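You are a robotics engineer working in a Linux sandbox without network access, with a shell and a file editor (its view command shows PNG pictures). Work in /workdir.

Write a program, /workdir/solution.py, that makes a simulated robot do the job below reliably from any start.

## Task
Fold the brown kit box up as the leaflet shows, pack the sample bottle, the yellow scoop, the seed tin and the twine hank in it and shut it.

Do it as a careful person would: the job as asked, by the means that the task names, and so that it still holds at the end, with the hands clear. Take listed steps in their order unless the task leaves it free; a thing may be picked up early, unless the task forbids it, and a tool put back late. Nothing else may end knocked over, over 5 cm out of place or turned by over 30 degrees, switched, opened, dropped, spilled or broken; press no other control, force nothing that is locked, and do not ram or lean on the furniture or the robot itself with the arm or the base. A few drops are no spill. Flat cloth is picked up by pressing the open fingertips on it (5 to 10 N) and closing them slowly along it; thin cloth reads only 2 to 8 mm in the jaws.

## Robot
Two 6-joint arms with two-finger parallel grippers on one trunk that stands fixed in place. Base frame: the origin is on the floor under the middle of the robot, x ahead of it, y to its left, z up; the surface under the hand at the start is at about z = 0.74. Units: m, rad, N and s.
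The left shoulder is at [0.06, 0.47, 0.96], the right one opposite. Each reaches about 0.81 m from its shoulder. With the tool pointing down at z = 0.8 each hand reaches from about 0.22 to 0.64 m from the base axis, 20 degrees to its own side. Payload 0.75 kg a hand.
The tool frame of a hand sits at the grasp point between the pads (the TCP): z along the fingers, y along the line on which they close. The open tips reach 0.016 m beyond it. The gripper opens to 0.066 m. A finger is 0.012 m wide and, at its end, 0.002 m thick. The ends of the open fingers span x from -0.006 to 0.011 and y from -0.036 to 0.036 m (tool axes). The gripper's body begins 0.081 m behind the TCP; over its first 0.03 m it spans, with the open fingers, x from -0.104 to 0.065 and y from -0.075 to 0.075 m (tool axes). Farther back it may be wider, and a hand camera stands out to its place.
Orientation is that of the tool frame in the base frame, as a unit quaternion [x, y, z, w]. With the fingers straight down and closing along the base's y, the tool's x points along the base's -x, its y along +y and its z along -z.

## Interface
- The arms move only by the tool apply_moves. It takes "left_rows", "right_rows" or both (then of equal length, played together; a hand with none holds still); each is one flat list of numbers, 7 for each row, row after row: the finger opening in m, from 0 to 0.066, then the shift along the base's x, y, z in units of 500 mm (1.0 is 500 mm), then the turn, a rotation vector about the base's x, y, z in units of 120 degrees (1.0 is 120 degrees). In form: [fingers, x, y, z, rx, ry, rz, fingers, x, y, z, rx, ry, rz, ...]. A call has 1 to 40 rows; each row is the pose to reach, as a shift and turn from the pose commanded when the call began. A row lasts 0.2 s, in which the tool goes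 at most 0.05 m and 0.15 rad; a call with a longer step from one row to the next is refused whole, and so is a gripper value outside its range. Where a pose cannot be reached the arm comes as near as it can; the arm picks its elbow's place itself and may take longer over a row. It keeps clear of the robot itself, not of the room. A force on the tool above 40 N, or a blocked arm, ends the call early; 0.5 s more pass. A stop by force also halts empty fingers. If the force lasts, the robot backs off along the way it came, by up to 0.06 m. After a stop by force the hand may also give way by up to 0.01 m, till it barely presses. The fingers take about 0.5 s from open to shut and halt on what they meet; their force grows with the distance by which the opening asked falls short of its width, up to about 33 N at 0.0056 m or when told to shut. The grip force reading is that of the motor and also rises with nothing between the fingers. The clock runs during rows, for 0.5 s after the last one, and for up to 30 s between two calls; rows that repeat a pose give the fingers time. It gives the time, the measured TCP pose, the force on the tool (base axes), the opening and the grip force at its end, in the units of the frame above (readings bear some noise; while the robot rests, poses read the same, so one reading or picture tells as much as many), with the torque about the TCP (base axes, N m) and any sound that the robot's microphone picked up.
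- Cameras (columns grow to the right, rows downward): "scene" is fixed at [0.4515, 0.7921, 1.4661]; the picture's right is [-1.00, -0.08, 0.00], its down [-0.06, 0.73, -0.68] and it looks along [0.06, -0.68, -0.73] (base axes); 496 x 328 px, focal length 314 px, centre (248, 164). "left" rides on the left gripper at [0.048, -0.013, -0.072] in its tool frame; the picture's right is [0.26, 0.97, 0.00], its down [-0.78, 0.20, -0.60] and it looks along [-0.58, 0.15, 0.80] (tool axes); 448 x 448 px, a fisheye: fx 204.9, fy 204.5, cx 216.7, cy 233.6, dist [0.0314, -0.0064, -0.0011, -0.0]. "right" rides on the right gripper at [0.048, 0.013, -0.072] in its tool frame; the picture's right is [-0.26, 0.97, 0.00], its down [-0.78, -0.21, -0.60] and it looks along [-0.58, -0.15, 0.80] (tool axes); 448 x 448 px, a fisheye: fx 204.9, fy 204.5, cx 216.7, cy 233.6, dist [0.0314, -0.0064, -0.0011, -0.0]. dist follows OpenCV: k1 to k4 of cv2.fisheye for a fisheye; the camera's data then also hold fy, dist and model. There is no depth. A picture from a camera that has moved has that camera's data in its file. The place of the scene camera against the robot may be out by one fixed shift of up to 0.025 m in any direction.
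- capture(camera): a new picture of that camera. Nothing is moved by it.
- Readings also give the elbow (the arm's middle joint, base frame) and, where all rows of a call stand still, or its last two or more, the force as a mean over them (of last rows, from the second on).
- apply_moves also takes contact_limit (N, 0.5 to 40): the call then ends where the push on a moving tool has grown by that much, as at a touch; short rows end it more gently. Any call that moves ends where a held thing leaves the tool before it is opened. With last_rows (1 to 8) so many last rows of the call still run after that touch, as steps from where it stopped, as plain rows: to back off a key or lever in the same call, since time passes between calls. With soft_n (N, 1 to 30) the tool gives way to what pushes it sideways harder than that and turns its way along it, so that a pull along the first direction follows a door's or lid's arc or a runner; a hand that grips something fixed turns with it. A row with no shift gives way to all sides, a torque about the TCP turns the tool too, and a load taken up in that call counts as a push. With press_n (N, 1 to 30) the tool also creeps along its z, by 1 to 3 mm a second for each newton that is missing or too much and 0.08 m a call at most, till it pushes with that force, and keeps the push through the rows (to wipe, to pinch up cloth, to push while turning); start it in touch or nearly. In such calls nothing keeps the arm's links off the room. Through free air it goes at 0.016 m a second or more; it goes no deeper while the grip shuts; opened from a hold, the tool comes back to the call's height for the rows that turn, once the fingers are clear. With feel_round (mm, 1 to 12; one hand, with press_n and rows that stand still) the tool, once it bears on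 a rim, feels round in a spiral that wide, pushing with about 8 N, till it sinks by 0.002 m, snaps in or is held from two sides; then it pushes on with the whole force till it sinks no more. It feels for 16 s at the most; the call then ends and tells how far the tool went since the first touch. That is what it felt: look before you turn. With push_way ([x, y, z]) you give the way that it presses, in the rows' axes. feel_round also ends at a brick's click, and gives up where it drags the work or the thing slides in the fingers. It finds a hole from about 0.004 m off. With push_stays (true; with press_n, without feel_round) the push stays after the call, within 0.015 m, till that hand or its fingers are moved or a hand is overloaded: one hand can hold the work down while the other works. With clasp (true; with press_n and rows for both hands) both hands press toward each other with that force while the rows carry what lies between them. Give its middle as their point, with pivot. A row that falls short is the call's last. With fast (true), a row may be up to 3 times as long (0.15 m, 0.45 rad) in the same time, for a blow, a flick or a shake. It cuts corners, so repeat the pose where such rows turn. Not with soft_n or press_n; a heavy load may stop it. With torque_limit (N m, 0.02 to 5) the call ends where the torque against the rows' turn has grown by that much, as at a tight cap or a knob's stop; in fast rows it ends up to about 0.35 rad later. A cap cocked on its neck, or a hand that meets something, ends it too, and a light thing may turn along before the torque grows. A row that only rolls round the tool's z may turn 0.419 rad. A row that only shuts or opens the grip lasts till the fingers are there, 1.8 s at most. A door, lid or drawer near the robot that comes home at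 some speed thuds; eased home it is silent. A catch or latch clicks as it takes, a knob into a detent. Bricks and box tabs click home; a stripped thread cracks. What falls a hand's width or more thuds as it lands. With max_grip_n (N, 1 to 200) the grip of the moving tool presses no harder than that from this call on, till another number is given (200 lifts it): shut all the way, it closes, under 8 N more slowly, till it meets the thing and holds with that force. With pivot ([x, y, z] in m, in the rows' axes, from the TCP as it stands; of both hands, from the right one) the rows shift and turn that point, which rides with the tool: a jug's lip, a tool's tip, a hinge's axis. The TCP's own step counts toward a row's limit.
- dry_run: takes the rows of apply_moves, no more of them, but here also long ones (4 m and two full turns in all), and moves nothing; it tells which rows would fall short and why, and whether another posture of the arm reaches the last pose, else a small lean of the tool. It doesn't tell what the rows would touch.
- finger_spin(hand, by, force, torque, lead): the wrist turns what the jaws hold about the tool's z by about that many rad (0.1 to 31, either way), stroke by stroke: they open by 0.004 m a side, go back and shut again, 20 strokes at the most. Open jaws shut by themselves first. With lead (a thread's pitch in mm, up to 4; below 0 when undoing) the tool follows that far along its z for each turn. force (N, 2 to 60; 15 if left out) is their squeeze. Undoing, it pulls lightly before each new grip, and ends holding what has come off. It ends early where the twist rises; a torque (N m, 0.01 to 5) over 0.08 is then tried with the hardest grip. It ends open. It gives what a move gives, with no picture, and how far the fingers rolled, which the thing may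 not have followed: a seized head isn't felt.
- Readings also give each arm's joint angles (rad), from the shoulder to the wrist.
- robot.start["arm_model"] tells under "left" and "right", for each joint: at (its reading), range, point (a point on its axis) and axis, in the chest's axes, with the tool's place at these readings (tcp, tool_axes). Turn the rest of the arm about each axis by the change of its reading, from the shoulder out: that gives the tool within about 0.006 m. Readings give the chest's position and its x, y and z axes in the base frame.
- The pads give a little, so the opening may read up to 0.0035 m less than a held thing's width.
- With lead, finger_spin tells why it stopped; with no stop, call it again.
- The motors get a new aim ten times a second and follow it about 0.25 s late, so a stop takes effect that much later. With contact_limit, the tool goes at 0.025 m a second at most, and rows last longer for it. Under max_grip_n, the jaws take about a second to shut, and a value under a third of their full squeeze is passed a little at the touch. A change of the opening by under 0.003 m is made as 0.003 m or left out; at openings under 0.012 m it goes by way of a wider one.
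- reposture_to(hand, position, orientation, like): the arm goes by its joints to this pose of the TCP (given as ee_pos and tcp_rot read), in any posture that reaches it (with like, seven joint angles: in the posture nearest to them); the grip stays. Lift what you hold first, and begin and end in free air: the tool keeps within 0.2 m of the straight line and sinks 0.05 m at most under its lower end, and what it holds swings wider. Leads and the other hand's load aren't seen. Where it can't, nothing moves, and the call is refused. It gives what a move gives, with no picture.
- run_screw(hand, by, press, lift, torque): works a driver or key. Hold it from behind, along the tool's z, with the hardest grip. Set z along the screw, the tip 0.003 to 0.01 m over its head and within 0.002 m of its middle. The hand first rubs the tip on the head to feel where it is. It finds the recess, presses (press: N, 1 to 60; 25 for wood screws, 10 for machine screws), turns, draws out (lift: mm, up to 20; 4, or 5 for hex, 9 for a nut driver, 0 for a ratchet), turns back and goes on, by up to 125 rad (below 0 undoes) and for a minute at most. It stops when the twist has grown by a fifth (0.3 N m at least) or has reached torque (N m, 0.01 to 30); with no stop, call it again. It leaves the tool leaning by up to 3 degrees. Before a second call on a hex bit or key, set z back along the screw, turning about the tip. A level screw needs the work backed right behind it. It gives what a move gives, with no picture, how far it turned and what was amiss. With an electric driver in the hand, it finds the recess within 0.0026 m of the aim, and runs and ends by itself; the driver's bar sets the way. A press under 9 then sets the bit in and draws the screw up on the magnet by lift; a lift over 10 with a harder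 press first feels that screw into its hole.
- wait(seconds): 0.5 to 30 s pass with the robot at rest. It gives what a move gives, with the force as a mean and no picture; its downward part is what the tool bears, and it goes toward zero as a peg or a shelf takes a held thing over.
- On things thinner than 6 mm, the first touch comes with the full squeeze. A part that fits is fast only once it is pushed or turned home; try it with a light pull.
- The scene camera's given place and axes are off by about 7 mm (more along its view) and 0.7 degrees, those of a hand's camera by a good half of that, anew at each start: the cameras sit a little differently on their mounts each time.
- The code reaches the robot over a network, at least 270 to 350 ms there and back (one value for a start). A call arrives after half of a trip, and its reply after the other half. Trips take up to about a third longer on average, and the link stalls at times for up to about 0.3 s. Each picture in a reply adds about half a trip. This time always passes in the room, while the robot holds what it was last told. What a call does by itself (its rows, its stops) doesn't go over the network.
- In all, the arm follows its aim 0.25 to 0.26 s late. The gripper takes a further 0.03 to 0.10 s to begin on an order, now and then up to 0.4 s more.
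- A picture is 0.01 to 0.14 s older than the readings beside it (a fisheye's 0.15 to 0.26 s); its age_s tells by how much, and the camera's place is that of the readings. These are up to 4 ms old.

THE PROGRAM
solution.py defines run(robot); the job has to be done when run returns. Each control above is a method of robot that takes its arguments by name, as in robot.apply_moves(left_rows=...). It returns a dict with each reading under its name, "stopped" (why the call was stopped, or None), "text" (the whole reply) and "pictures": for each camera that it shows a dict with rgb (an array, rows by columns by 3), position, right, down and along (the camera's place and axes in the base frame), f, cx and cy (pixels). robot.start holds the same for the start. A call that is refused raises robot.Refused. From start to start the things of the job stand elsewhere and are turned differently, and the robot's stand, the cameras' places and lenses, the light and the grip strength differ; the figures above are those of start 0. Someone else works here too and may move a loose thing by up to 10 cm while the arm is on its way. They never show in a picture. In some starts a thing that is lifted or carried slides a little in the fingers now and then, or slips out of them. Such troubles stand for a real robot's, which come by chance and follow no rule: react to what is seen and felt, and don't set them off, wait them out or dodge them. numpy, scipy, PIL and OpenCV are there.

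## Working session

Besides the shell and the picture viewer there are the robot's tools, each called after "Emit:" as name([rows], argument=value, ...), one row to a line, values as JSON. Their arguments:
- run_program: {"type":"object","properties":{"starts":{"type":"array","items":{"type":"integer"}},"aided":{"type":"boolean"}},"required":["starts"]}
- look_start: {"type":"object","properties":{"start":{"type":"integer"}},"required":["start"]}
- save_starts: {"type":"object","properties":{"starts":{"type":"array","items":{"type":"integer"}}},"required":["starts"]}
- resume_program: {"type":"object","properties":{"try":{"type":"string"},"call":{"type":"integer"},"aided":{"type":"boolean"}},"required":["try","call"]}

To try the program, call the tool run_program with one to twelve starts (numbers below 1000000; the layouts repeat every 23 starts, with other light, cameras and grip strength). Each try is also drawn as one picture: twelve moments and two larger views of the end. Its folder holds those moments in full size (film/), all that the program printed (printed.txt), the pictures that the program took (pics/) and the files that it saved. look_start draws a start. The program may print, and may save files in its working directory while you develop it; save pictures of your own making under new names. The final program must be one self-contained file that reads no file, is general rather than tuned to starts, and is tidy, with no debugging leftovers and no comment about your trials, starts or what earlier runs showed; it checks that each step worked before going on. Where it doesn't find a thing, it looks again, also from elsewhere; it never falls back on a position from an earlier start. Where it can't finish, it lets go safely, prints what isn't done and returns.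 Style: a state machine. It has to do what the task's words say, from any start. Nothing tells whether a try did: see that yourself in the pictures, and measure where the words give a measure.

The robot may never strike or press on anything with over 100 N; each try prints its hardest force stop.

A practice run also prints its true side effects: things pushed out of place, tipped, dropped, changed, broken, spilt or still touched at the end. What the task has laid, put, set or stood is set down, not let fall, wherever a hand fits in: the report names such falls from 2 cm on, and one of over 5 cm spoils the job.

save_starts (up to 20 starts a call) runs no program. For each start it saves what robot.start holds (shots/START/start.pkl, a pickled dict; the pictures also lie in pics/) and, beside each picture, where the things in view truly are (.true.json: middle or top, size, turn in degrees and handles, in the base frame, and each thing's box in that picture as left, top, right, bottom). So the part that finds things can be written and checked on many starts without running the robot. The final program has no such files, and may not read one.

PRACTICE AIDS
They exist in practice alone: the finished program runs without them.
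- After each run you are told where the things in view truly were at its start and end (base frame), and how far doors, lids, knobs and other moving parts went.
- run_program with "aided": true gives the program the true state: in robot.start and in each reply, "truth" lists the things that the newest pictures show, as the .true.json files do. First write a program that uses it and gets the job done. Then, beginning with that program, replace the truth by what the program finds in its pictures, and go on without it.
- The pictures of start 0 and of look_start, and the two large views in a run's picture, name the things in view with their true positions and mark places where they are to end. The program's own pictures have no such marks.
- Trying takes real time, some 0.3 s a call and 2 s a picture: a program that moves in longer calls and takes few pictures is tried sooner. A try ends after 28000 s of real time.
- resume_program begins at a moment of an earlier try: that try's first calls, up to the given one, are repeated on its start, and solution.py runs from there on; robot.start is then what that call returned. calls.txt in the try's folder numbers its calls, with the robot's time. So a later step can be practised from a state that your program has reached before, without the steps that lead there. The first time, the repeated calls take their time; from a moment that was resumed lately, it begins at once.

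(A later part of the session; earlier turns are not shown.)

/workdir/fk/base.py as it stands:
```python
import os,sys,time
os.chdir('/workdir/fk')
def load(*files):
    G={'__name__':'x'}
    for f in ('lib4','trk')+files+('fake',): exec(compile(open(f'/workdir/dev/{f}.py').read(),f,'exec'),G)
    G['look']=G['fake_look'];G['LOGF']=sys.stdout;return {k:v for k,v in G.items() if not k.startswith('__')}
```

```bash
cd /workdir; wc -l dev/*.py; cat mk.sh; cat o.sh
```

```text
    11 dev/e1.py
    20 dev/e2.py
    22 dev/e3.py
    27 dev/e4.py
    18 dev/e5.py
    18 dev/e6.py
    26 dev/e7.py
    19 dev/e8.py
     9 dev/e9.py
   136 dev/exp.py
    51 dev/f1.py
    20 dev/f2.py
   111 dev/f3.py
   142 dev/f4.py
   145 dev/f5.py
   137 dev/fake.py
    38 dev/fing.py
    20 dev/fit1.py
    12 dev/fit2.py
    11 dev/fit3.py
     8 dev/fit4.py
    40 dev/g1.py
     9 dev/g2.py
    29 dev/g3.py
    21 dev/g4.py
    37 dev/g5.py
    11 dev/g6.py
    32 dev/g7.py
    10 dev/g8.py
    47 dev/g9.py
    43 dev/h1.py
    19 dev/id1.py
    87 dev/lib0.py
   170 dev/lib1.py
   262 dev/lib2.py
   187 dev/lib3.py
   206 dev/lib4.py
     5 dev/pc.py
    10 dev/t1.py
   132 dev/trk.py
    14 dev/vis0.py
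     5 dev/x1.py
     5 dev/x2.py
  2382 total
cat "$@" > /workdir/solution.py
for d in $(ls -dt /workdir/runs/*/ | head -${2:-1} | tac); do echo "== $d"; tail -${1:-40} $d/out.txt | cut -c1-175 | sed 's/\], \[/|/; s/\[\[/[/; s/\]\]/]/; s/, /,/g; s/(left hand): the force on the tool passed its limit//'; done; date +%T
```

```bash
cd /workdir; cat dev/lib4.py
```

```text
import math, pickle, re
import numpy as np
import cv2
from scipy.spatial.transform import Rotation as Rot
from scipy.optimize import least_squares
from scipy.ndimage import map_coordinates,gaussian_filter
np.set_printoptions(precision=4,suppress=True,linewidth=200)
rad=math.radians
def Rx(a): c,s=math.cos(a),math.sin(a);return np.array([[1,0,0],[0,c,-s],[0,s,c]])
def Ry(a): c,s=math.cos(a),math.sin(a);return np.array([[c,0,s],[0,1,0],[-s,0,c]])
def Rz(a): c,s=math.cos(a),math.sin(a);return np.array([[c,-s,0],[s,c,0],[0,0,1]])
def rv(R): return Rot.from_matrix(R).as_rotvec()
def mat(v): return Rot.from_rotvec(v).as_matrix()
DOWN=np.diag([-1.,1.,-1.])
SH={'left':np.array([0.06,0.47,0.96]),'right':np.array([0.06,-0.47,0.96])}
SG={'left':-1,'right':1}
LO=np.array([-3.054,-1.815,0.035,-3.054,-1.832,-3.054]);HI=np.array([3.054,1.2217,3.106,3.054,2.199,3.054])
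def fk(h,q):
    s=SG[h];R1=Rz(s*q[0]);R2=R1@Ry(q[1]);R3=R2@Ry(q[2]);R=R3@Rz(s*q[3])@Ry(q[4])@Rz(s*q[5])
    e=SH[h]+R2@[0.0596,0,0.3];w=e+R3@[0,0,0.3]
    return w+R@[0,0,0.1997],R
def ik(h,p,R,near=None):
    s=SG[h];w=np.asarray(p)-0.1997*R[:,2]-SH[h]
    a1=math.atan2(w[1],w[0]);r=math.hypot(w[0],w[1]);D=math.hypot(r,w[2]);L1=0.30586
    c=(L1*L1+D*D-0.09)/(2*L1*D)
    if abs(c)>1: return None
    u=math.atan2(r,w[2])-math.acos(c);psi=math.atan2(r-L1*math.sin(u),w[2]-L1*math.cos(u))
    M=(Rz(a1)@Ry(psi)).T@R
    q5=math.acos(max(-1,min(1,M[2,2])));a4=math.atan2(M[1,2],M[0,2]);a6=math.atan2(M[2,1],-M[2,0])
    q=np.array([s*a1,u-0.1961,psi-u+0.1961,s*a4,q5,s*a6])
    if near is not None:
        best=None
        for c in (q,q*[1,1,1,1,-1,1]+[0,0,0,math.pi,0,math.pi]):
            c=near+(c-near+math.pi)%(2*math.pi)-math.pi
            if best is None or abs(c-near).sum()<abs(best-near).sum(): best=c
        q=best
    return q
KJ=np.array([105,127,225,45,88,10.]);DEAD=np.array([2.8,18.6,7,2.7,3.7,3])/1000;FRIC=np.array([.25,2.32,1.6,.09,.32,.03])
def jac(h,q):
    s=SG[h];R2=Rz(s*q[0])@Ry(q[1]);R3=R2@Ry(q[2]);R4=R3@Rz(s*q[3]);Z=(R4@Ry(q[4]))[:,2]
    e=R2@[0.0596,0,0.3];w=e+R3[:,2]*0.3;p=w+Z*0.1997;ax=np.array([[0,0,s],R2[:,1],R2[:,1],s*R3[:,2],R4[:,1],s*Z])
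    return np.r_[np.cross(ax,[p,p,p-e,p-w,p-w,p-w]).T,ax.T]
def sag(h,q):
    a,b=math.sin(q[1]),math.sin(q[1]+q[2]);return -1.4*jac(h,q)[2]/KJ+[0,0.017*a+0.0133*b,0.004*b,0,0,0]
def bias(q):
    a,b=math.sin(q[1]),math.sin(q[1]+q[2]);return np.array([0,-.66*a-.55*b,-.29*b,0,0,0])
LOGF=open('out.txt','w') if __name__!='__main__' else None
DETF=open('det.txt','w') if __name__!='__main__' else None
def det(*a): print(*a,file=DETF,flush=True)
def log(*a):
    det(*a)
    print(*a,file=LOGF,flush=True)
class Stop(Exception): pass
class Arm:
    def __init__(s,h):
        s.h=h;s.mid=np.zeros(6);s.w=np.zeros(6);s.s=np.zeros(6);s.still=np.zeros(6);s.lost=True
        s.dp=np.zeros(3);s.D=np.eye(3);s.g=0.066
class Bot:
    def __init__(s,robot,state=None):
        s.r=robot;s.pinned=None;s.last=robot.start;s.log=[];s.texts=[];s.calls=[];s.T={};s.A={h:Arm(h) for h in SH}
        for h,a in s.A.items(): s.resync(h);a.g=s.last[h+'_gripper_width']
        s.upd(robot.start);s.trk=Tracker();s.seen={}
    def upd(s,r):
        for t in r.get('truth',[]) or []: s.T[t['name'].replace('brown kit box ','')]=t
    def qm(s,h):
        q=np.array(s.last[h+'_joint angles'])[[0,1,3,4,5,6]]
        return ik(h,s.last[h+'_ee_pos'],fk(h,q)[1],q)
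    def meas(s,h):
        return np.array(s.last[h+'_ee_pos']),fk(h,np.array(s.last[h+'_joint angles'])[[0,1,3,4,5,6]])[1]
    def true(s,h):
        a=s.A[h];p,R=s.meas(h);return p+a.dp,a.D@R
    def read(s,h): return np.array(s.last.get(h+'_mean force',s.last[h+'_contact_force']))
    def felt(s,h,sign=None):
        q=s.qm(h);return s.read(h)+(np.linalg.inv(jac(h,q).T)@(FRIC*(s.A[h].s if sign is None else sign)+bias(q)))[:3]
    def guess(s,h):
        q=s.qm(h);F=s.read(h);M=np.array(s.last[h+'_moment'])-np.cross(0.1997*fk(h,q)[1][:,2],F)
        return fk(h,q-sag(h,q)-(jac(h,q).T@np.r_[F,M]+bias(q))/KJ)
    def resync(s,h):
        a=s.A[h];q=s.qm(h);a.cmd=s.guess(h);a.q=q;a.pose=s.true(h);a.s=np.zeros(6);a.w=np.zeros(6);a.lost=True
    def repost(s,h,p,R):
        a=s.A[h];q=ik(h,p-a.dp,a.D.T@R);c=fk(h,q-sag(h,q))
        s.last=s.r.reposture_to(hand=h,position=[float(x) for x in c[0]],orientation=[float(x) for x in Rot.from_matrix(c[1]).as_quat()],like=[float(x) for x in np.insert(q,2,0)])
        a.cmd=c;a.q=q;a.pose=(np.array(p,float),R);a.s=np.zeros(6);a.mid[:]=0;a.lost=False
    def expand(s,h,wps,v,w):
        a=s.A[h];p,R=a.pose;g=a.g;out=[];W=a.w
        for wp in wps:
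            p1=p if wp[0] is None else np.asarray(wp[0],float);R1=R if wp[1] is None else wp[1];g1=g if len(wp)<3 or wp[2] is None else wp[2]
            d=rv(R1@R.T);n=max(1,math.ceil(np.linalg.norm(p1-p)/v-1e-6),math.ceil(np.linalg.norm(d)/w-1e-6),wp[3] if len(wp)>3 else 1)
            W1=wp[4] if len(wp)>4 else W if wp[0] is None else np.zeros(6)
            for i in range(1,n+1): out.append((p+(p1-p)*i/n,mat(d*i/n)@R,g+(g1-g)*i/n,W+(W1-W)*i/n))
            p,R,g,W=p1,R1,g1,W1
        return out
    def move(s,v=0.024,w=0.11,opts={},adapt=False,go_on=True,**hs):
        seq={h:s.expand(h,x,v,w) for h,x in hs.items()};n=max(len(x) for x in seq.values());aims={};plan={}
        for h,x in seq.items():
            x+=[x[-1]]*(n-len(x));a=s.A[h];q=a.q;plan[h]=[]
            for p,R,g,W in x:
                q=ik(h,p-a.dp,a.D.T@R,q)
                if q is None or (q>HI).any() or (q<LO).any() or abs(q[4])<0.2: raise RuntimeError(f'unreachable {h} {p} {q}')
                plan[h].append(q)
        for h,x in seq.items():
            a=s.A[h];aims[h]=[]
            for q,(p,R,g,W) in zip(plan[h],x):
                dq=q-a.q;a.still=np.where(abs(dq)<0.0005,a.still+1,0);a.s=np.clip(a.s+dq/0.002,-1,1)
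                if np.linalg.norm(W[:3])>1: a.s=np.where(a.still>1,a.s*0.3,a.s)
                a.q=q;aims[h].append(fk(h,q-a.mid-sag(h,q)+DEAD*a.s+jac(h,q).T@W/KJ)+(g,))
            a.pose=x[-1][:2];a.g=x[-1][2];a.w=x[-1][3]
        i=0;rows={h:[] for h in seq};prev={h:s.A[h].cmd for h in seq}
        for k in range(n):
            m=max(max(np.linalg.norm(aims[h][k][0]-prev[h][0])/0.048,np.linalg.norm(rv(aims[h][k][1]@prev[h][1].T))/0.145) for h in seq);m=max(1,math.ceil(m))
            for h in seq:
                p,R,g=aims[h][k];p0,R0=prev[h][:2];d=rv(R@R0.T)
                rows[h]+=[(p0+(p-p0)*j/m,mat(d*j/m)@R0,g) for j in range(1,m+1)];prev[h]=aims[h][k]
        n=len(next(iter(rows.values())))
        while i<n:
            k=min(n,i+40)
            for h,x in rows.items():
                for j in range(i,k):
                    if np.linalg.norm(rv(x[j][1]@s.A[h].cmd[1].T))>2.6: k=j;break
            arg={}
            for h,x in rows.items():
                p0,R0=s.A[h].cmd;r=[]
                for p,R,g in x[i:k]: r+=[min(0.066,max(0.,float(g)))]+list(map(float,(p-p0)/0.5))+list(map(float,rv(R@R0.T)/rad(120)))
                arg[h+'_rows']=r
            s.last=s.r.apply_moves(**arg,**opts)
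            for h,x in rows.items(): s.A[h].cmd=x[k-1][:2]
            for l in s.last['text'].split('\n'):
                if not l.startswith(('clock','left_','right_','chest','left joints','right joints','stops so')): (det if 'held thing' in l else log)('  !',l[11:70] if l.startswith('stopped') else l[:150],k-i)
            if s.last['stopped']:
                keep={h:(s.A[h].pose,s.A[h].q,s.A[h].w) for h in seq}
                for h in seq: s.resync(h)
                if not('held thing' in s.last['text'] and go_on):
                    det(s.last['text'].split('\n')[0:2],[l for l in s.last['text'].split('\n') if 'stopped' in l or 'contact' in l])
                    if s.pinned and 'right' not in seq:
                        s.resync('right');w=s.pinned;s.pinned=None;s.move(right=[w[:3]+(3,w[4]),(None,None,None,2)]);s.pinned=w;det('repinned',s.read('right'))
                    return False
                for h in seq: s.A[h].pose,s.A[h].q,s.A[h].w=keep[h]
                j=int(re.search(r'stopped in row (\d+)',s.last['text']).group(1));i=min(i+j,n-1)
                while max(max(np.linalg.norm(rows[h][i][0]-s.A[h].cmd[0])/0.048,np.linalg.norm(rv(rows[h][i][1]@s.A[h].cmd[1].T))/0.145) for h in seq)>1:
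                    for h in seq: (p,R,g),(p0,R0)=rows[h][i],s.A[h].cmd;rows[h].insert(i,((p+p0)/2,mat(rv(R@R0.T)/2)@R0,g))
                    n+=1
                continue
            i=k
            for h in seq:
                a=s.A[h];p,R=s.guess(h);m=s.meas(h);off=np.linalg.norm(p-a.cmd[0])*1000,np.linalg.norm(rv(R@a.cmd[1].T))*1000
                s.texts.append((s.last['clock'],h,np.round(off),np.round([np.linalg.norm(m[0]-a.cmd[0])*1000,np.linalg.norm(rv(m[1]@a.cmd[1].T))*1000]),s.last['text']))
        for h in seq:
            a=s.A[h];e=s.qm(h)-a.q
            s.calls.append(dict(h=h,q=a.q.copy(),e=e,s=a.s.copy(),aim=a.q-a.mid+DEAD*a.s,adapt=adapt,F=s.last.get(h+'_mean force')))
            if adapt: a.mid=0.5*a.mid+0.5*(a.mid+e)*(1 if a.lost else 0.7)
        return True
    def cap(s,c,tag=''):
        r=s.r.capture(camera=c);s.texts.append((r.get('clock'),c,None,None,r['text']));s.upd(r);pic=r['pictures'][c]
        s.log.append(dict(cam=c,tag=tag,pic=pic,truth=r.get('truth'),last={k:v for k,v in s.last.items() if k not in('pictures','truth','text')}))
        return pic
    def save(s): pickle.dump(s.log,open('log.pkl','wb'));pickle.dump(s.calls,open('calls.pkl','wb'));pickle.dump(s.texts,open('texts.pkl','wb'))
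    def st(s,h,tag=''):
        p,R=s.true(h);c,C=s.A[h].pose
        log(tag,h[0],'z',p[2].round(4),'err',((p-c)*1000).round(1),np.degrees(rv(R@C.T)).round(1),'F',np.array(s.last.get(h+'_mean force',s.last[h+'_contact_force'])).round(0),'g',s.last[h+'_gripper_width'],s.last[h+'_grasp_force'])
    def angles(s):
        b=s.T['brown kit box']
        log('   box',b['centre'],b['yaw'],b['tilt'],{''.join(x[0] for x in n.split()):t['now'] for n,t in s.T.items() if 'now' in t and abs(t['now'])>0.5})
    def frame(s):
        c,R=s.trk.box();return c/1000,R
def project(pic,P,pose=None):
    C=np.array([pic['right'],pic['down'],pic['along']]);o=pic['position']
    if pose is not None: o,C=pose[0],pose[1].T
    X=(np.asarray(P)-o)@C.T
    if 'dist' in pic:
        r=np.hypot(X[...,0],X[...,1]);th=np.arctan2(r,X[...,2]);k=pic['dist'];t2=th*th
        s=th*(1+t2*(k[0]+t2*(k[1]+t2*(k[2]+t2*k[3]))))/np.maximum(r,1e-9)
        return np.stack([pic['f']*X[...,0]*s+pic['cx'],pic['fy']*X[...,1]*s+pic['cy']],-1)
    return np.stack([pic['f']*X[...,0]/X[...,2]+pic['cx'],pic['f']*X[...,1]/X[...,2]+pic['cy']],-1)
FINGER=np.array([[[1.4,-59.8,16],[9.8,-33,16],[-0.4,-33,16],[-36.4,-46.1,16]],[[1.7,68.9,16],[9.8,33,16],[-0.4,33,16],[-32.1,53.8,16]]])/1000
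def mountfit(B,h,pic):
    p,R=B.meas(h);o=R.T@(pic['position']-p);C=R.T@np.array([pic['right'],pic['down'],pic['along']]).T
    P=[];N=[];F=[];sg=np.array([1,-SG[h],1]);half=B.last[h+'_gripper_width']/2
    for f in (0,1):
        m=FINGER[f]*sg;m[:,1]-=np.sign(m[1,1])*(0.033-half);cen=m.mean(0)
        for a,b,ts in ((m[1],m[0],np.arange(1.5,12,1)),(m[1],m[2],np.arange(2,8.5,0.6)),(m[2],m[3],np.arange(2,14,1.2))):
            d=(b-a)/np.linalg.norm(b-a);n=np.array([d[1],-d[0],0]);n*=np.sign(n@(a-cen))
            for t in ts: P.append(a+d*t/1000);N.append(n);F.append(d)
    P=np.array(P);N=np.array(N);F=np.array(F);S=pic['rgb'].astype(float).sum(2);I=gaussian_filter(np.log(S+30),0.6);S=gaussian_filter(S,0.5)
    pr=lambda X,d:project(pic,X,(o+d,C));u=pr(P,0);t=pr(P+F*5e-4,0)-u;n=np.c_[t[:,1],-t[:,0]];n/=np.linalg.norm(n,axis=1)[:,None];n*=np.sign((n*(pr(P+N*5e-4,0)-u)).sum(1))[:,None]
    g=lambda I,q:map_coordinates(I,[q[...,1],q[...,0]],order=1)
    a=np.arange(-9,9.1,1.0)/1000;ds=np.stack(np.meshgrid(a,a,a*1.6),-1).reshape(-1,3)@C.T;u=project(pic,P-ds[:,None],(o,C))
    sc=np.clip(g(I,u+2.5*n)-g(I,u-2.5*n),-.5,.7).mean(1)+np.clip(g(I,u+n)-g(I,u-n),-.5,.7).mean(1);d=ds[sc.argmax()]
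    for i in range(3):
        s=np.arange(-3,3.01,.25);u=pr(P,d);w=np.maximum(np.gradient(g(S,u[:,None]+n[:,None]*s[:,None]),axis=1),0)**2+1e-9;E=u+n*((w*s).sum(1)/w.sum(1))[:,None]
        r=least_squares(lambda x:((pr(P,x/1000)-E)*n).sum(1),d*1000,loss='cauchy',f_scale=0.5);d=r.x/1000
    B.A[h].mount=d;det('mount',h,(d*1000).round(1),sc.max().round(2),np.median(abs(r.fun)).round(2))
class Crease:
    def __init__(s,c,Rb,at,out,cam):
        s.o=c+Rb@np.array([at[0],at[1],0])/1000;s.ex=Rb@np.array([out[0],out[1],0.]);s.xt=Rb@np.array([cam[0],cam[1],0.]);s.lean=0
    def pose(s,x,z,tilt,g,gc=None,side=-1,N=0,n=1,T=0,on=None):
        t=rad(tilt);Z=s.ex*math.sin(t)-np.array([0,0,math.cos(t)]);u=s.ex*math.cos(t)+np.array([0,0,math.sin(t)])
        R=np.array([s.xt,np.cross(Z,s.xt),Z]).T@Ry(-rad(s.lean))
        arm=(side*u*g/2+R@[4.7+np.clip(s.lean,-5,5),0,16])/1000;F=np.array([0,0,-N])-T*s.ex
        return s.o+(s.ex*x+np.array([0,0,z]))/1000-arm,R,(g if gc is None else gc)/1000,n,np.r_[F,np.cross(arm if on is None else arm+(on-side)*u*g/2000,F)]
    def tips(s,B,h):
        p,R=B.true(h);g=B.last[h+'_gripper_width'];out=[]
        for k in (1,-1):
            t=p+R@[0.0047+np.clip(s.lean,-5,5)/1000,k*g/2,0.016]-s.o;out.append([round(float(t@s.ex*1000),1),round(float(t[2]*1000),1)])
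        return sorted(out)
    def tilt(s,B,h):
        Z=B.true(h)[1][:,2];return math.degrees(math.atan2(Z@s.ex,-Z[2]))
```

```bash
cd /workdir; cat dev/h1.py dev/g9.py dev/x2.py; cat fk/t12.py
```

```text
def poke(B,x,P,H=0,V=0,n=1,tilt=44):
    """The right hand's upper tip corners at P (from the back hinge), pushing backward."""
    c,Rb=B.frame();u=Rb[:,1];t=rad(tilt);Z=u*math.sin(t)-UP*math.cos(t);X=-u*math.cos(t)-UP*math.sin(t);R=np.array([X,np.cross(Z,X),Z]).T
    arm=R@[-0.0004,0,0.016];F=u*H-UP*V;return W(B,(x,66.5+P[0],P[1]))-arm,R,0.03,n,np.r_[F,np.cross(arm,F)]
def flappt(b,slope,th,c): l=180-b-slope;return lidpt(b,l,122.8,0)+c*dirn(b+l+th)+1.5*dirn(b+l+th-90)
def shut(B,p,h='left',x0=-25,S=103,c=20,Y=-52.5,N=18,FW=7,dz=0):
    cam=pick_cam(B,h,(x0,66.5),(0,1),[(130,120,0,66),(130,20,0,66),(-60,120,0,66),(-40,50,-30,66),(-60,50,0,50)]);K=crease(B,(x0,66.5),(0,1),cam);b0,l0=angle(B,'back'),angle(B,'lid');f0=angle(B,'flap')
    def go(tag,way,right=None,cal=False,**k):
        ok=B.move(**k,**({h:way+[HOLD]} if way else {}),**({'right':right+[HOLD]} if right else {}));B.cap('scene',tag);rep(B,h,K,tag,cal)
        if right: q,R=B.true('right');c_,Rb=B.frame();log('    right',(Rb.T@(q+R@[-0.0004,0,0.016]-c_)*1000).round(1),force(B,'right'))
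        if not ok: raise Stop(tag)
    def corner(b,out=0,up=0):
        t=min(0,b+l0+f0-100);e=np.interp(b+l0,[45,78],[124.3-S+6,124.3-S]);return outer(K,lidpt(b,l0,124.3)+(e-up)*dirn(t-90)+out*dirn(t),t,66,2*(out==0))
    def on(l,t=0,s=S,V=2,n=1,g=66): return outer(K,lidpt(90,l,s)-[1,0],t,g,2*math.cos(rad(l)),V*math.sin(rad(l)),n=n)
    def flat(slope,s,V,t=None,n=1,g=66,b=88): t=t or -slope;return outer(K,lidpt(b,180-b-slope,s)+g*dirn(t),t,g,0,V,n=n,at=0)
    def clasp(slope,H,V=4,n=1,b=86,out=0,up=0):
        A=np.array([0,1.5])+32*dirn(b)+1.5*dirn(b-90);P=min((lidpt(b,180-b-slope,s) for s in np.arange(40,70,0.1)),key=lambda P:abs(np.linalg.norm(P-A)-66));d=A-P
        p,R,g,n,w=outer(K,A+[out,up],math.degrees(math.atan2(d[1],d[0])),66,H,0,n=n);return p,R,g,n,w+outer(K,A+[out,up],math.degrees(math.atan2(d[1],d[0])),66,0,V,at=0)[4]
    travel(B,h,*corner(b0,12,85)[:3]);look(B,h,'lid');K=crease(B,(x0,66.5),(0,1),cam)
    try:
        go('back',[corner(b0,12,85),corner(b0,12)]+[corner(b) for b in np.linspace(b0,85,6)],v=0.02)
        go('l45',[on(l,t) for l,t in ((max(l0,10),-2),(20,-6),(32,-14),(45,-26),(54,-36))]+[on(54,-44),on(54,-44,g=2,n=4),flat(37,46,5,-24,g=2),flat(37,46,5,-24,4),clasp(37,0,out=9),clasp(37,0,out=3,n=2)],v=0.016,cal=False)
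        q,R=B.true('right');up=(q+R@[0.0098,0,0.016])[2]*1000-786;log('   up',up);up=np.array([0,np.clip(up,-6,6)+dz]);B.pinned=None;at=lambda P,*a,**k:poke(B,-15,P+up,*a,**k)
        go('away',[clasp(37,0,out=3,n=2)],[slanted(p,44,n=3),slanted(p,44,up=0.004),poke(B,PINX,(-172,66)),at(np.array([-172,102]))])
        want=37
        for i in range(3):
            look(B,'right','flap');b=angle(B,'back');s0=180-b-angle(B,'lid');log('   level',s0)
            if abs(s0-23)<3: break
            o=crease(B,(x0,66.5),(0,1),cam).o;K.o=np.r_[o[:2],K.o[2]-np.clip((s0-want)*0.9,-8,8)/1000];want=23;go('l24',[clasp(23,0,n=4,b=84,out=2)],v=0.016)
        th1=min(np.arange(80,115.),key=lambda th:abs(flappt(b,21,th,c)[0]+66.5-Y));ths=np.linspace(f0-5,th1,9);f=lambda th:max(0,th-f0)/(th1-f0);P=flappt(b,s0,f0,c)
        go('bend',[clasp(23,0,b=84,out=2,n=4)]+[clasp(23-2*f(th),FW*f(th),3,b=84,out=2-2*f(th)) for th in ths],[at(np.array([-165,P[1]+18]),n=2),at(P+[-6,16],n=2)]+[at(flappt(b,s0+(21-s0)*f(th),th,c),9*f(th),2) for th in ths],v=0.024)
        look(B,'right','bent');P=np.array([Y-66.5,flappt(b,21,th1,c)[1]])
        go('l13',[clasp(21,FW,n=2,b=84),clasp(11,FW,6,6,b=85)],[at(P,9,2,2),at(np.array([P[0],53]),9,3,6)],v=0.008)
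        go('down',[clasp(9,3,8,2),clasp(0,3,11,6)],[at(np.array([P[0]-4,55]),n=3),at(np.array([P[0]-50,95]))])
        go('off',[clasp(0,0,0,4),clasp(0,0,0,3,out=5,up=10)])
    except Stop: pass
    B.repost('right',np.array([0.35,-0.3,0.95]),DOWN);q,R=B.true(h);B.move(**{h:[(q+UP*0.12,R),HOLD]});B.r.wait(seconds=4);B.cap('scene');B.said={};rep(B,h,None,'free')
PINX=50;OPT={}
def job(B):
    h='left';B.cap('scene');p,R=B.true(h);B.repost(h,np.array([0.45,0.36,0.92]),R);rep(B,h,None,'top',1)
    SPOTS['flap']=((30,232.5),(0,1),35);p=pin(B,(PINX,-63,46),N=14,tilt=44,g=0.03)
    if angle(B,'flap')<35: do_fold(B,'flap',TT=9,N=13)
    back_up(B,top=84);shut(B,p,**OPT)
def lidpt(b,l,s,off=1.5): return np.array([0,1.5])+43.2*dirn(b)+s*dirn(b+l)+off*dirn(b+l-90)
def back_up(B,h='left',top=54,x0=20):
    cam=pick_cam(B,h,(x0,66.5),(0,1),[(166,50,0,30),(150,80,25,0),(100,135,50,0)]);K=crease(B,(x0,66.5),(0,1),cam);f=angle(B,'flap')
    def at(th,g,up=0,n=1,T=0):
        p=lidpt(th,0,122.8,0)+(14+up)*dirn(th+f);return K.pose(p[0],p[1],th+f-90,g,side=0,n=n,T=T)
    travel(B,h,*at(0,30,45)[:3]);look(B,h,'flap');K=crease(B,(x0,66.5),(0,1),cam)
    B.move(v=0.016,opts=dict(max_grip_n=15),**{h:[at(0,30,45),at(0,30),at(0,0,n=2),HOLD]});w=grip(B,h)
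    B.move(v=0.016,**{h:[at(th,0,T=min(th/3,3)) for th in np.linspace(5,top,8)]+[HOLD]});rep(B,h,K,f'up {w}');low=0.58*top-12
    B.move(v=0.016,opts=dict(max_grip_n=200),**{h:[at(th,0) for th in np.linspace(top,low,4)]+[at(low,30,n=2),at(low,30,45),HOLD]});B.T['back wall']={'now':15};B.T['lid']={'now':0};B.cap('scene');rep(B,h,K,'free',1)
def shut(B,release,h='left',x0=-30,S=75):
    cam=pick_cam(B,h,(x0,66.5),(0,1),[(130,120,0,66),(130,20,0,66),(-60,120,0,66),(-40,50,-20,66),(-120,50,18,50)]);K=crease(B,(x0,66.5),(0,1),cam);b0,l0=angle(B,'back'),angle(B,'lid');C=lidpt(b0,l0,124.3);e0=min(124.3-S,C[1]-8)
    travel(B,h,*K.pose(C[0]+8,C[1]+45,0,66,side=1)[:3]);look(B,h,'lid');K=crease(B,(x0,66.5),(0,1),cam)
    def go(tag,way,**k):
        ok=B.move(**k,**{h:way+[HOLD]});B.cap('scene',tag);rep(B,h,K,tag)
        if not ok: raise Stop(tag)
    def corner(b):
        P=lidpt(b,l0,124.3);return outer(K,(P[0],P[1]-np.interp(b+l0,[45,78],[e0,124.3-S])),0,66,2)
    def on(l,t=0,g=66,fwd=0,V=2,n=1): return outer(K,lidpt(90,l,S)-[fwd,0],t,g,2*math.cos(rad(l)),V*math.sin(rad(l)),n=n)
    try:
        go('back',[outer(K,(C[0]+8,C[1]-e0),0,66)]+[corner(b) for b in np.linspace(b0,85,8)],v=0.02)
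        go('l45',[on(l,t,fwd=1) for l,t in ((max(l0,10),-2),(20,-6),(32,-12),(45,-20))],v=0.016)
        go('l62',[on(l,-20,fwd=2) for l in (54,62)],v=0.01)
        release();go('l68',[on(l,t,fwd=2,V=3) for l,t in ((64,-8),(66,0),(68,6))],v=0.01)
        tip=K.tips(B,h)[1];l=angle(B,'lid');dz=tip[1]-lidpt(90,l,-tip[0]/math.sin(rad(l)))[1];log('dz',dz);K.o=K.o+UP*dz/1000
        g=lambda l,t,u:(lidpt(90,l,S)[0]-1-u)/math.cos(rad(t))
        go('push',[on(70,6,66,fwd=1,V=3,n=2),on(70,6,g(70,6,-119.5),n=3,fwd=1,V=3)])
        go('in',[on(74,6,g(74,6,-119.5),n=2,fwd=1,V=3),on(78,6,g(78,6,-121),n=2,V=3,fwd=1)])
        if angle(B,'lid')<74: raise Stop()
        go('down',[on(82,4,62,n=2,V=4,fwd=1),on(88,-6,62,n=4,V=5,fwd=2)])
        go('l90',[on(90,-6,62,n=2,V=5,fwd=2)]);go('V',[on(90,-6,62,n=4,V=14,fwd=2)])
        go('off',[on(89,-6,62,n=3,V=0,fwd=2),on(81,-6,62,n=5,V=0)])
        if angle(B,'lid')<84: return
    except Stop: pass
    p,R=B.true(h);B.move(**{h:[(p+UP*0.09,R),HOLD]});B.r.wait(seconds=3);B.cap('scene');rep(B,h,None,'free')
def withdraw(B,p):
    B.pinned=None;u=unit((p-SH['right'])*[1,1,0]);B.move(right=[slanted(p,44,g=0.04,n=3),slanted(p-u*0.006,44,g=0.04,up=0.006),slanted(p-u*0.07,44,g=0.04,up=0.06),HOLD])
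def press_flat(B,name,h='left',N=12):
    S=Flap(B,name);at,out=S.at,S.out;cam=pick_cam(B,h,at,out,[(0,50,0,66),(-55,5,-6,66)]);K=crease(B,at,out,cam);th0=angle(B,name);a=S.L-10
    pt=lambda th,off=1.5:np.array([0,1.5])+a*dirn(th)+off*dirn(th-90);arc=lambda th,P,n=1:outer(K,np.maximum(pt(th),[-99,6]),-6,40,P*math.sin(rad(th)),-P*math.cos(rad(th)),n=n)
    travel(B,h,*outer(K,(pt(th0,8)[0],55),-6,40)[:3]);look(B,h,'press');K=crease(B,at,out,cam);P=lambda th:9*(th-th0)/(165-th0)
    B.move(v=0.01,**{h:[outer(K,pt(th0,8),-6,40)]+[arc(th,P(th)) for th in np.linspace(th0,170,8)]+[arc(176,N+2,3),HOLD]});rep(B,h,K,'flat')
    B.move(v=0.012,**{h:[arc(th,P(th)*0.7) for th in np.linspace(165,102,6)]+[outer(K,pt(100,8),-6,40),outer(K,(pt(100,8)[0],55),-6,40),HOLD]});rep(B,h,K,'free',1)
def job(B):
    h='left';B.cap('scene');p,R=B.true(h);B.repost(h,np.array([0.45,0.36,0.92]),R);rep(B,h,None,'top',1)
    SPOTS['flap']=((30,232.5),(0,1),35);p=pin(B,(45,-63,46),N=13,tilt=44,g=0.04);log('j',B.A['right'].q)
    if angle(B,'flap')<60 and not do_fold(B,'flap',TT=9,N=13): pass
    back_up(B);shut(B,lambda:(withdraw(B,p),B.repost('right',np.array([0.35,-0.3,0.95]),DOWN)))
job0=job
def job(B):
    RECIPE['fla']=(17,(28,45,58),9,94,38,40)
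    for n,a in (('lid flap',2),('right lid wing',87.9),('left lid wing',90),('right back ear',84),('left back ear',82)): B.T.setdefault(n,{'now':a})
    job0(B)
from base import *
globals().update(load('exp','f5','g1','g3','g4','g5','g6','g7','g8','g9','h1'));G=do_fold.__globals__;G['DETF']=open('det.txt','w')
A=eval('dict('+(sys.argv[1] if len(sys.argv)>1 else '')+')');root=A.pop('root',3);G['OPT']=A.pop('o',{});fs=A.pop('fs',48)
for n,s in (('wingR',1),('wingL',-1)):
    P=G['PANELS'][n];G['PANELS'][n]=P[:3]+([(s*x,y) for x,y in [(96.6,113+root),(103,116+root),(115,128+root/2),(130,155),(130,214),(96.6,226.5)]][::s],)
R=Fake(c=(0.383,0.232),yaw=-25,sets={'side':88,'fear':90,'bear':83,'wing':90,'flap':fs},click=True,**A);B=Bot(R);B.said={}
rep0=rep
def rep(B,h,K,tag,cal=False):
    rep0(B,h,K,tag,cal)
    if tag[0] in 'lbdo' and tag!='back': print('     ',R.contacts(0.9));R.snap(tag)
run0=R.run
def run(T,to={},watch=False):
    r=run0(T,to,watch)
    if os.environ.get('TR') and len(to)==2 and R.d.time>float(os.environ['TR']):
        a=R.angles();b=R.d.body('base');Rb=b.xmat.reshape(3,3);p,Q=fk('right',R.d.qpos[R.A['right']['q']]);t=Rb.T@(p+Q@[-0.0004,0,0.016]-b.xpos)*1000;f=R.d.body('flap');c=f.xmat.reshape(3,3).T@(p+Q@[-0.0004,0,0.016]-f.xpos)*1000
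        print(f"{R.d.time:.1f} b{a['back']:.0f} s{180-a['back']-a['lid']:.0f} f{a['flap']:.0f} tip {t[1]:.1f},{t[2]+1.5:.1f} c{c[1]:.0f},{c[2]:.0f}",R.contacts(0.5))
    return r
R.run=run
G['rep']=rep;job(B);print(R.d.time)
R.sheet([((0,-30,70),0,0,200)],W=4,S=260)
```

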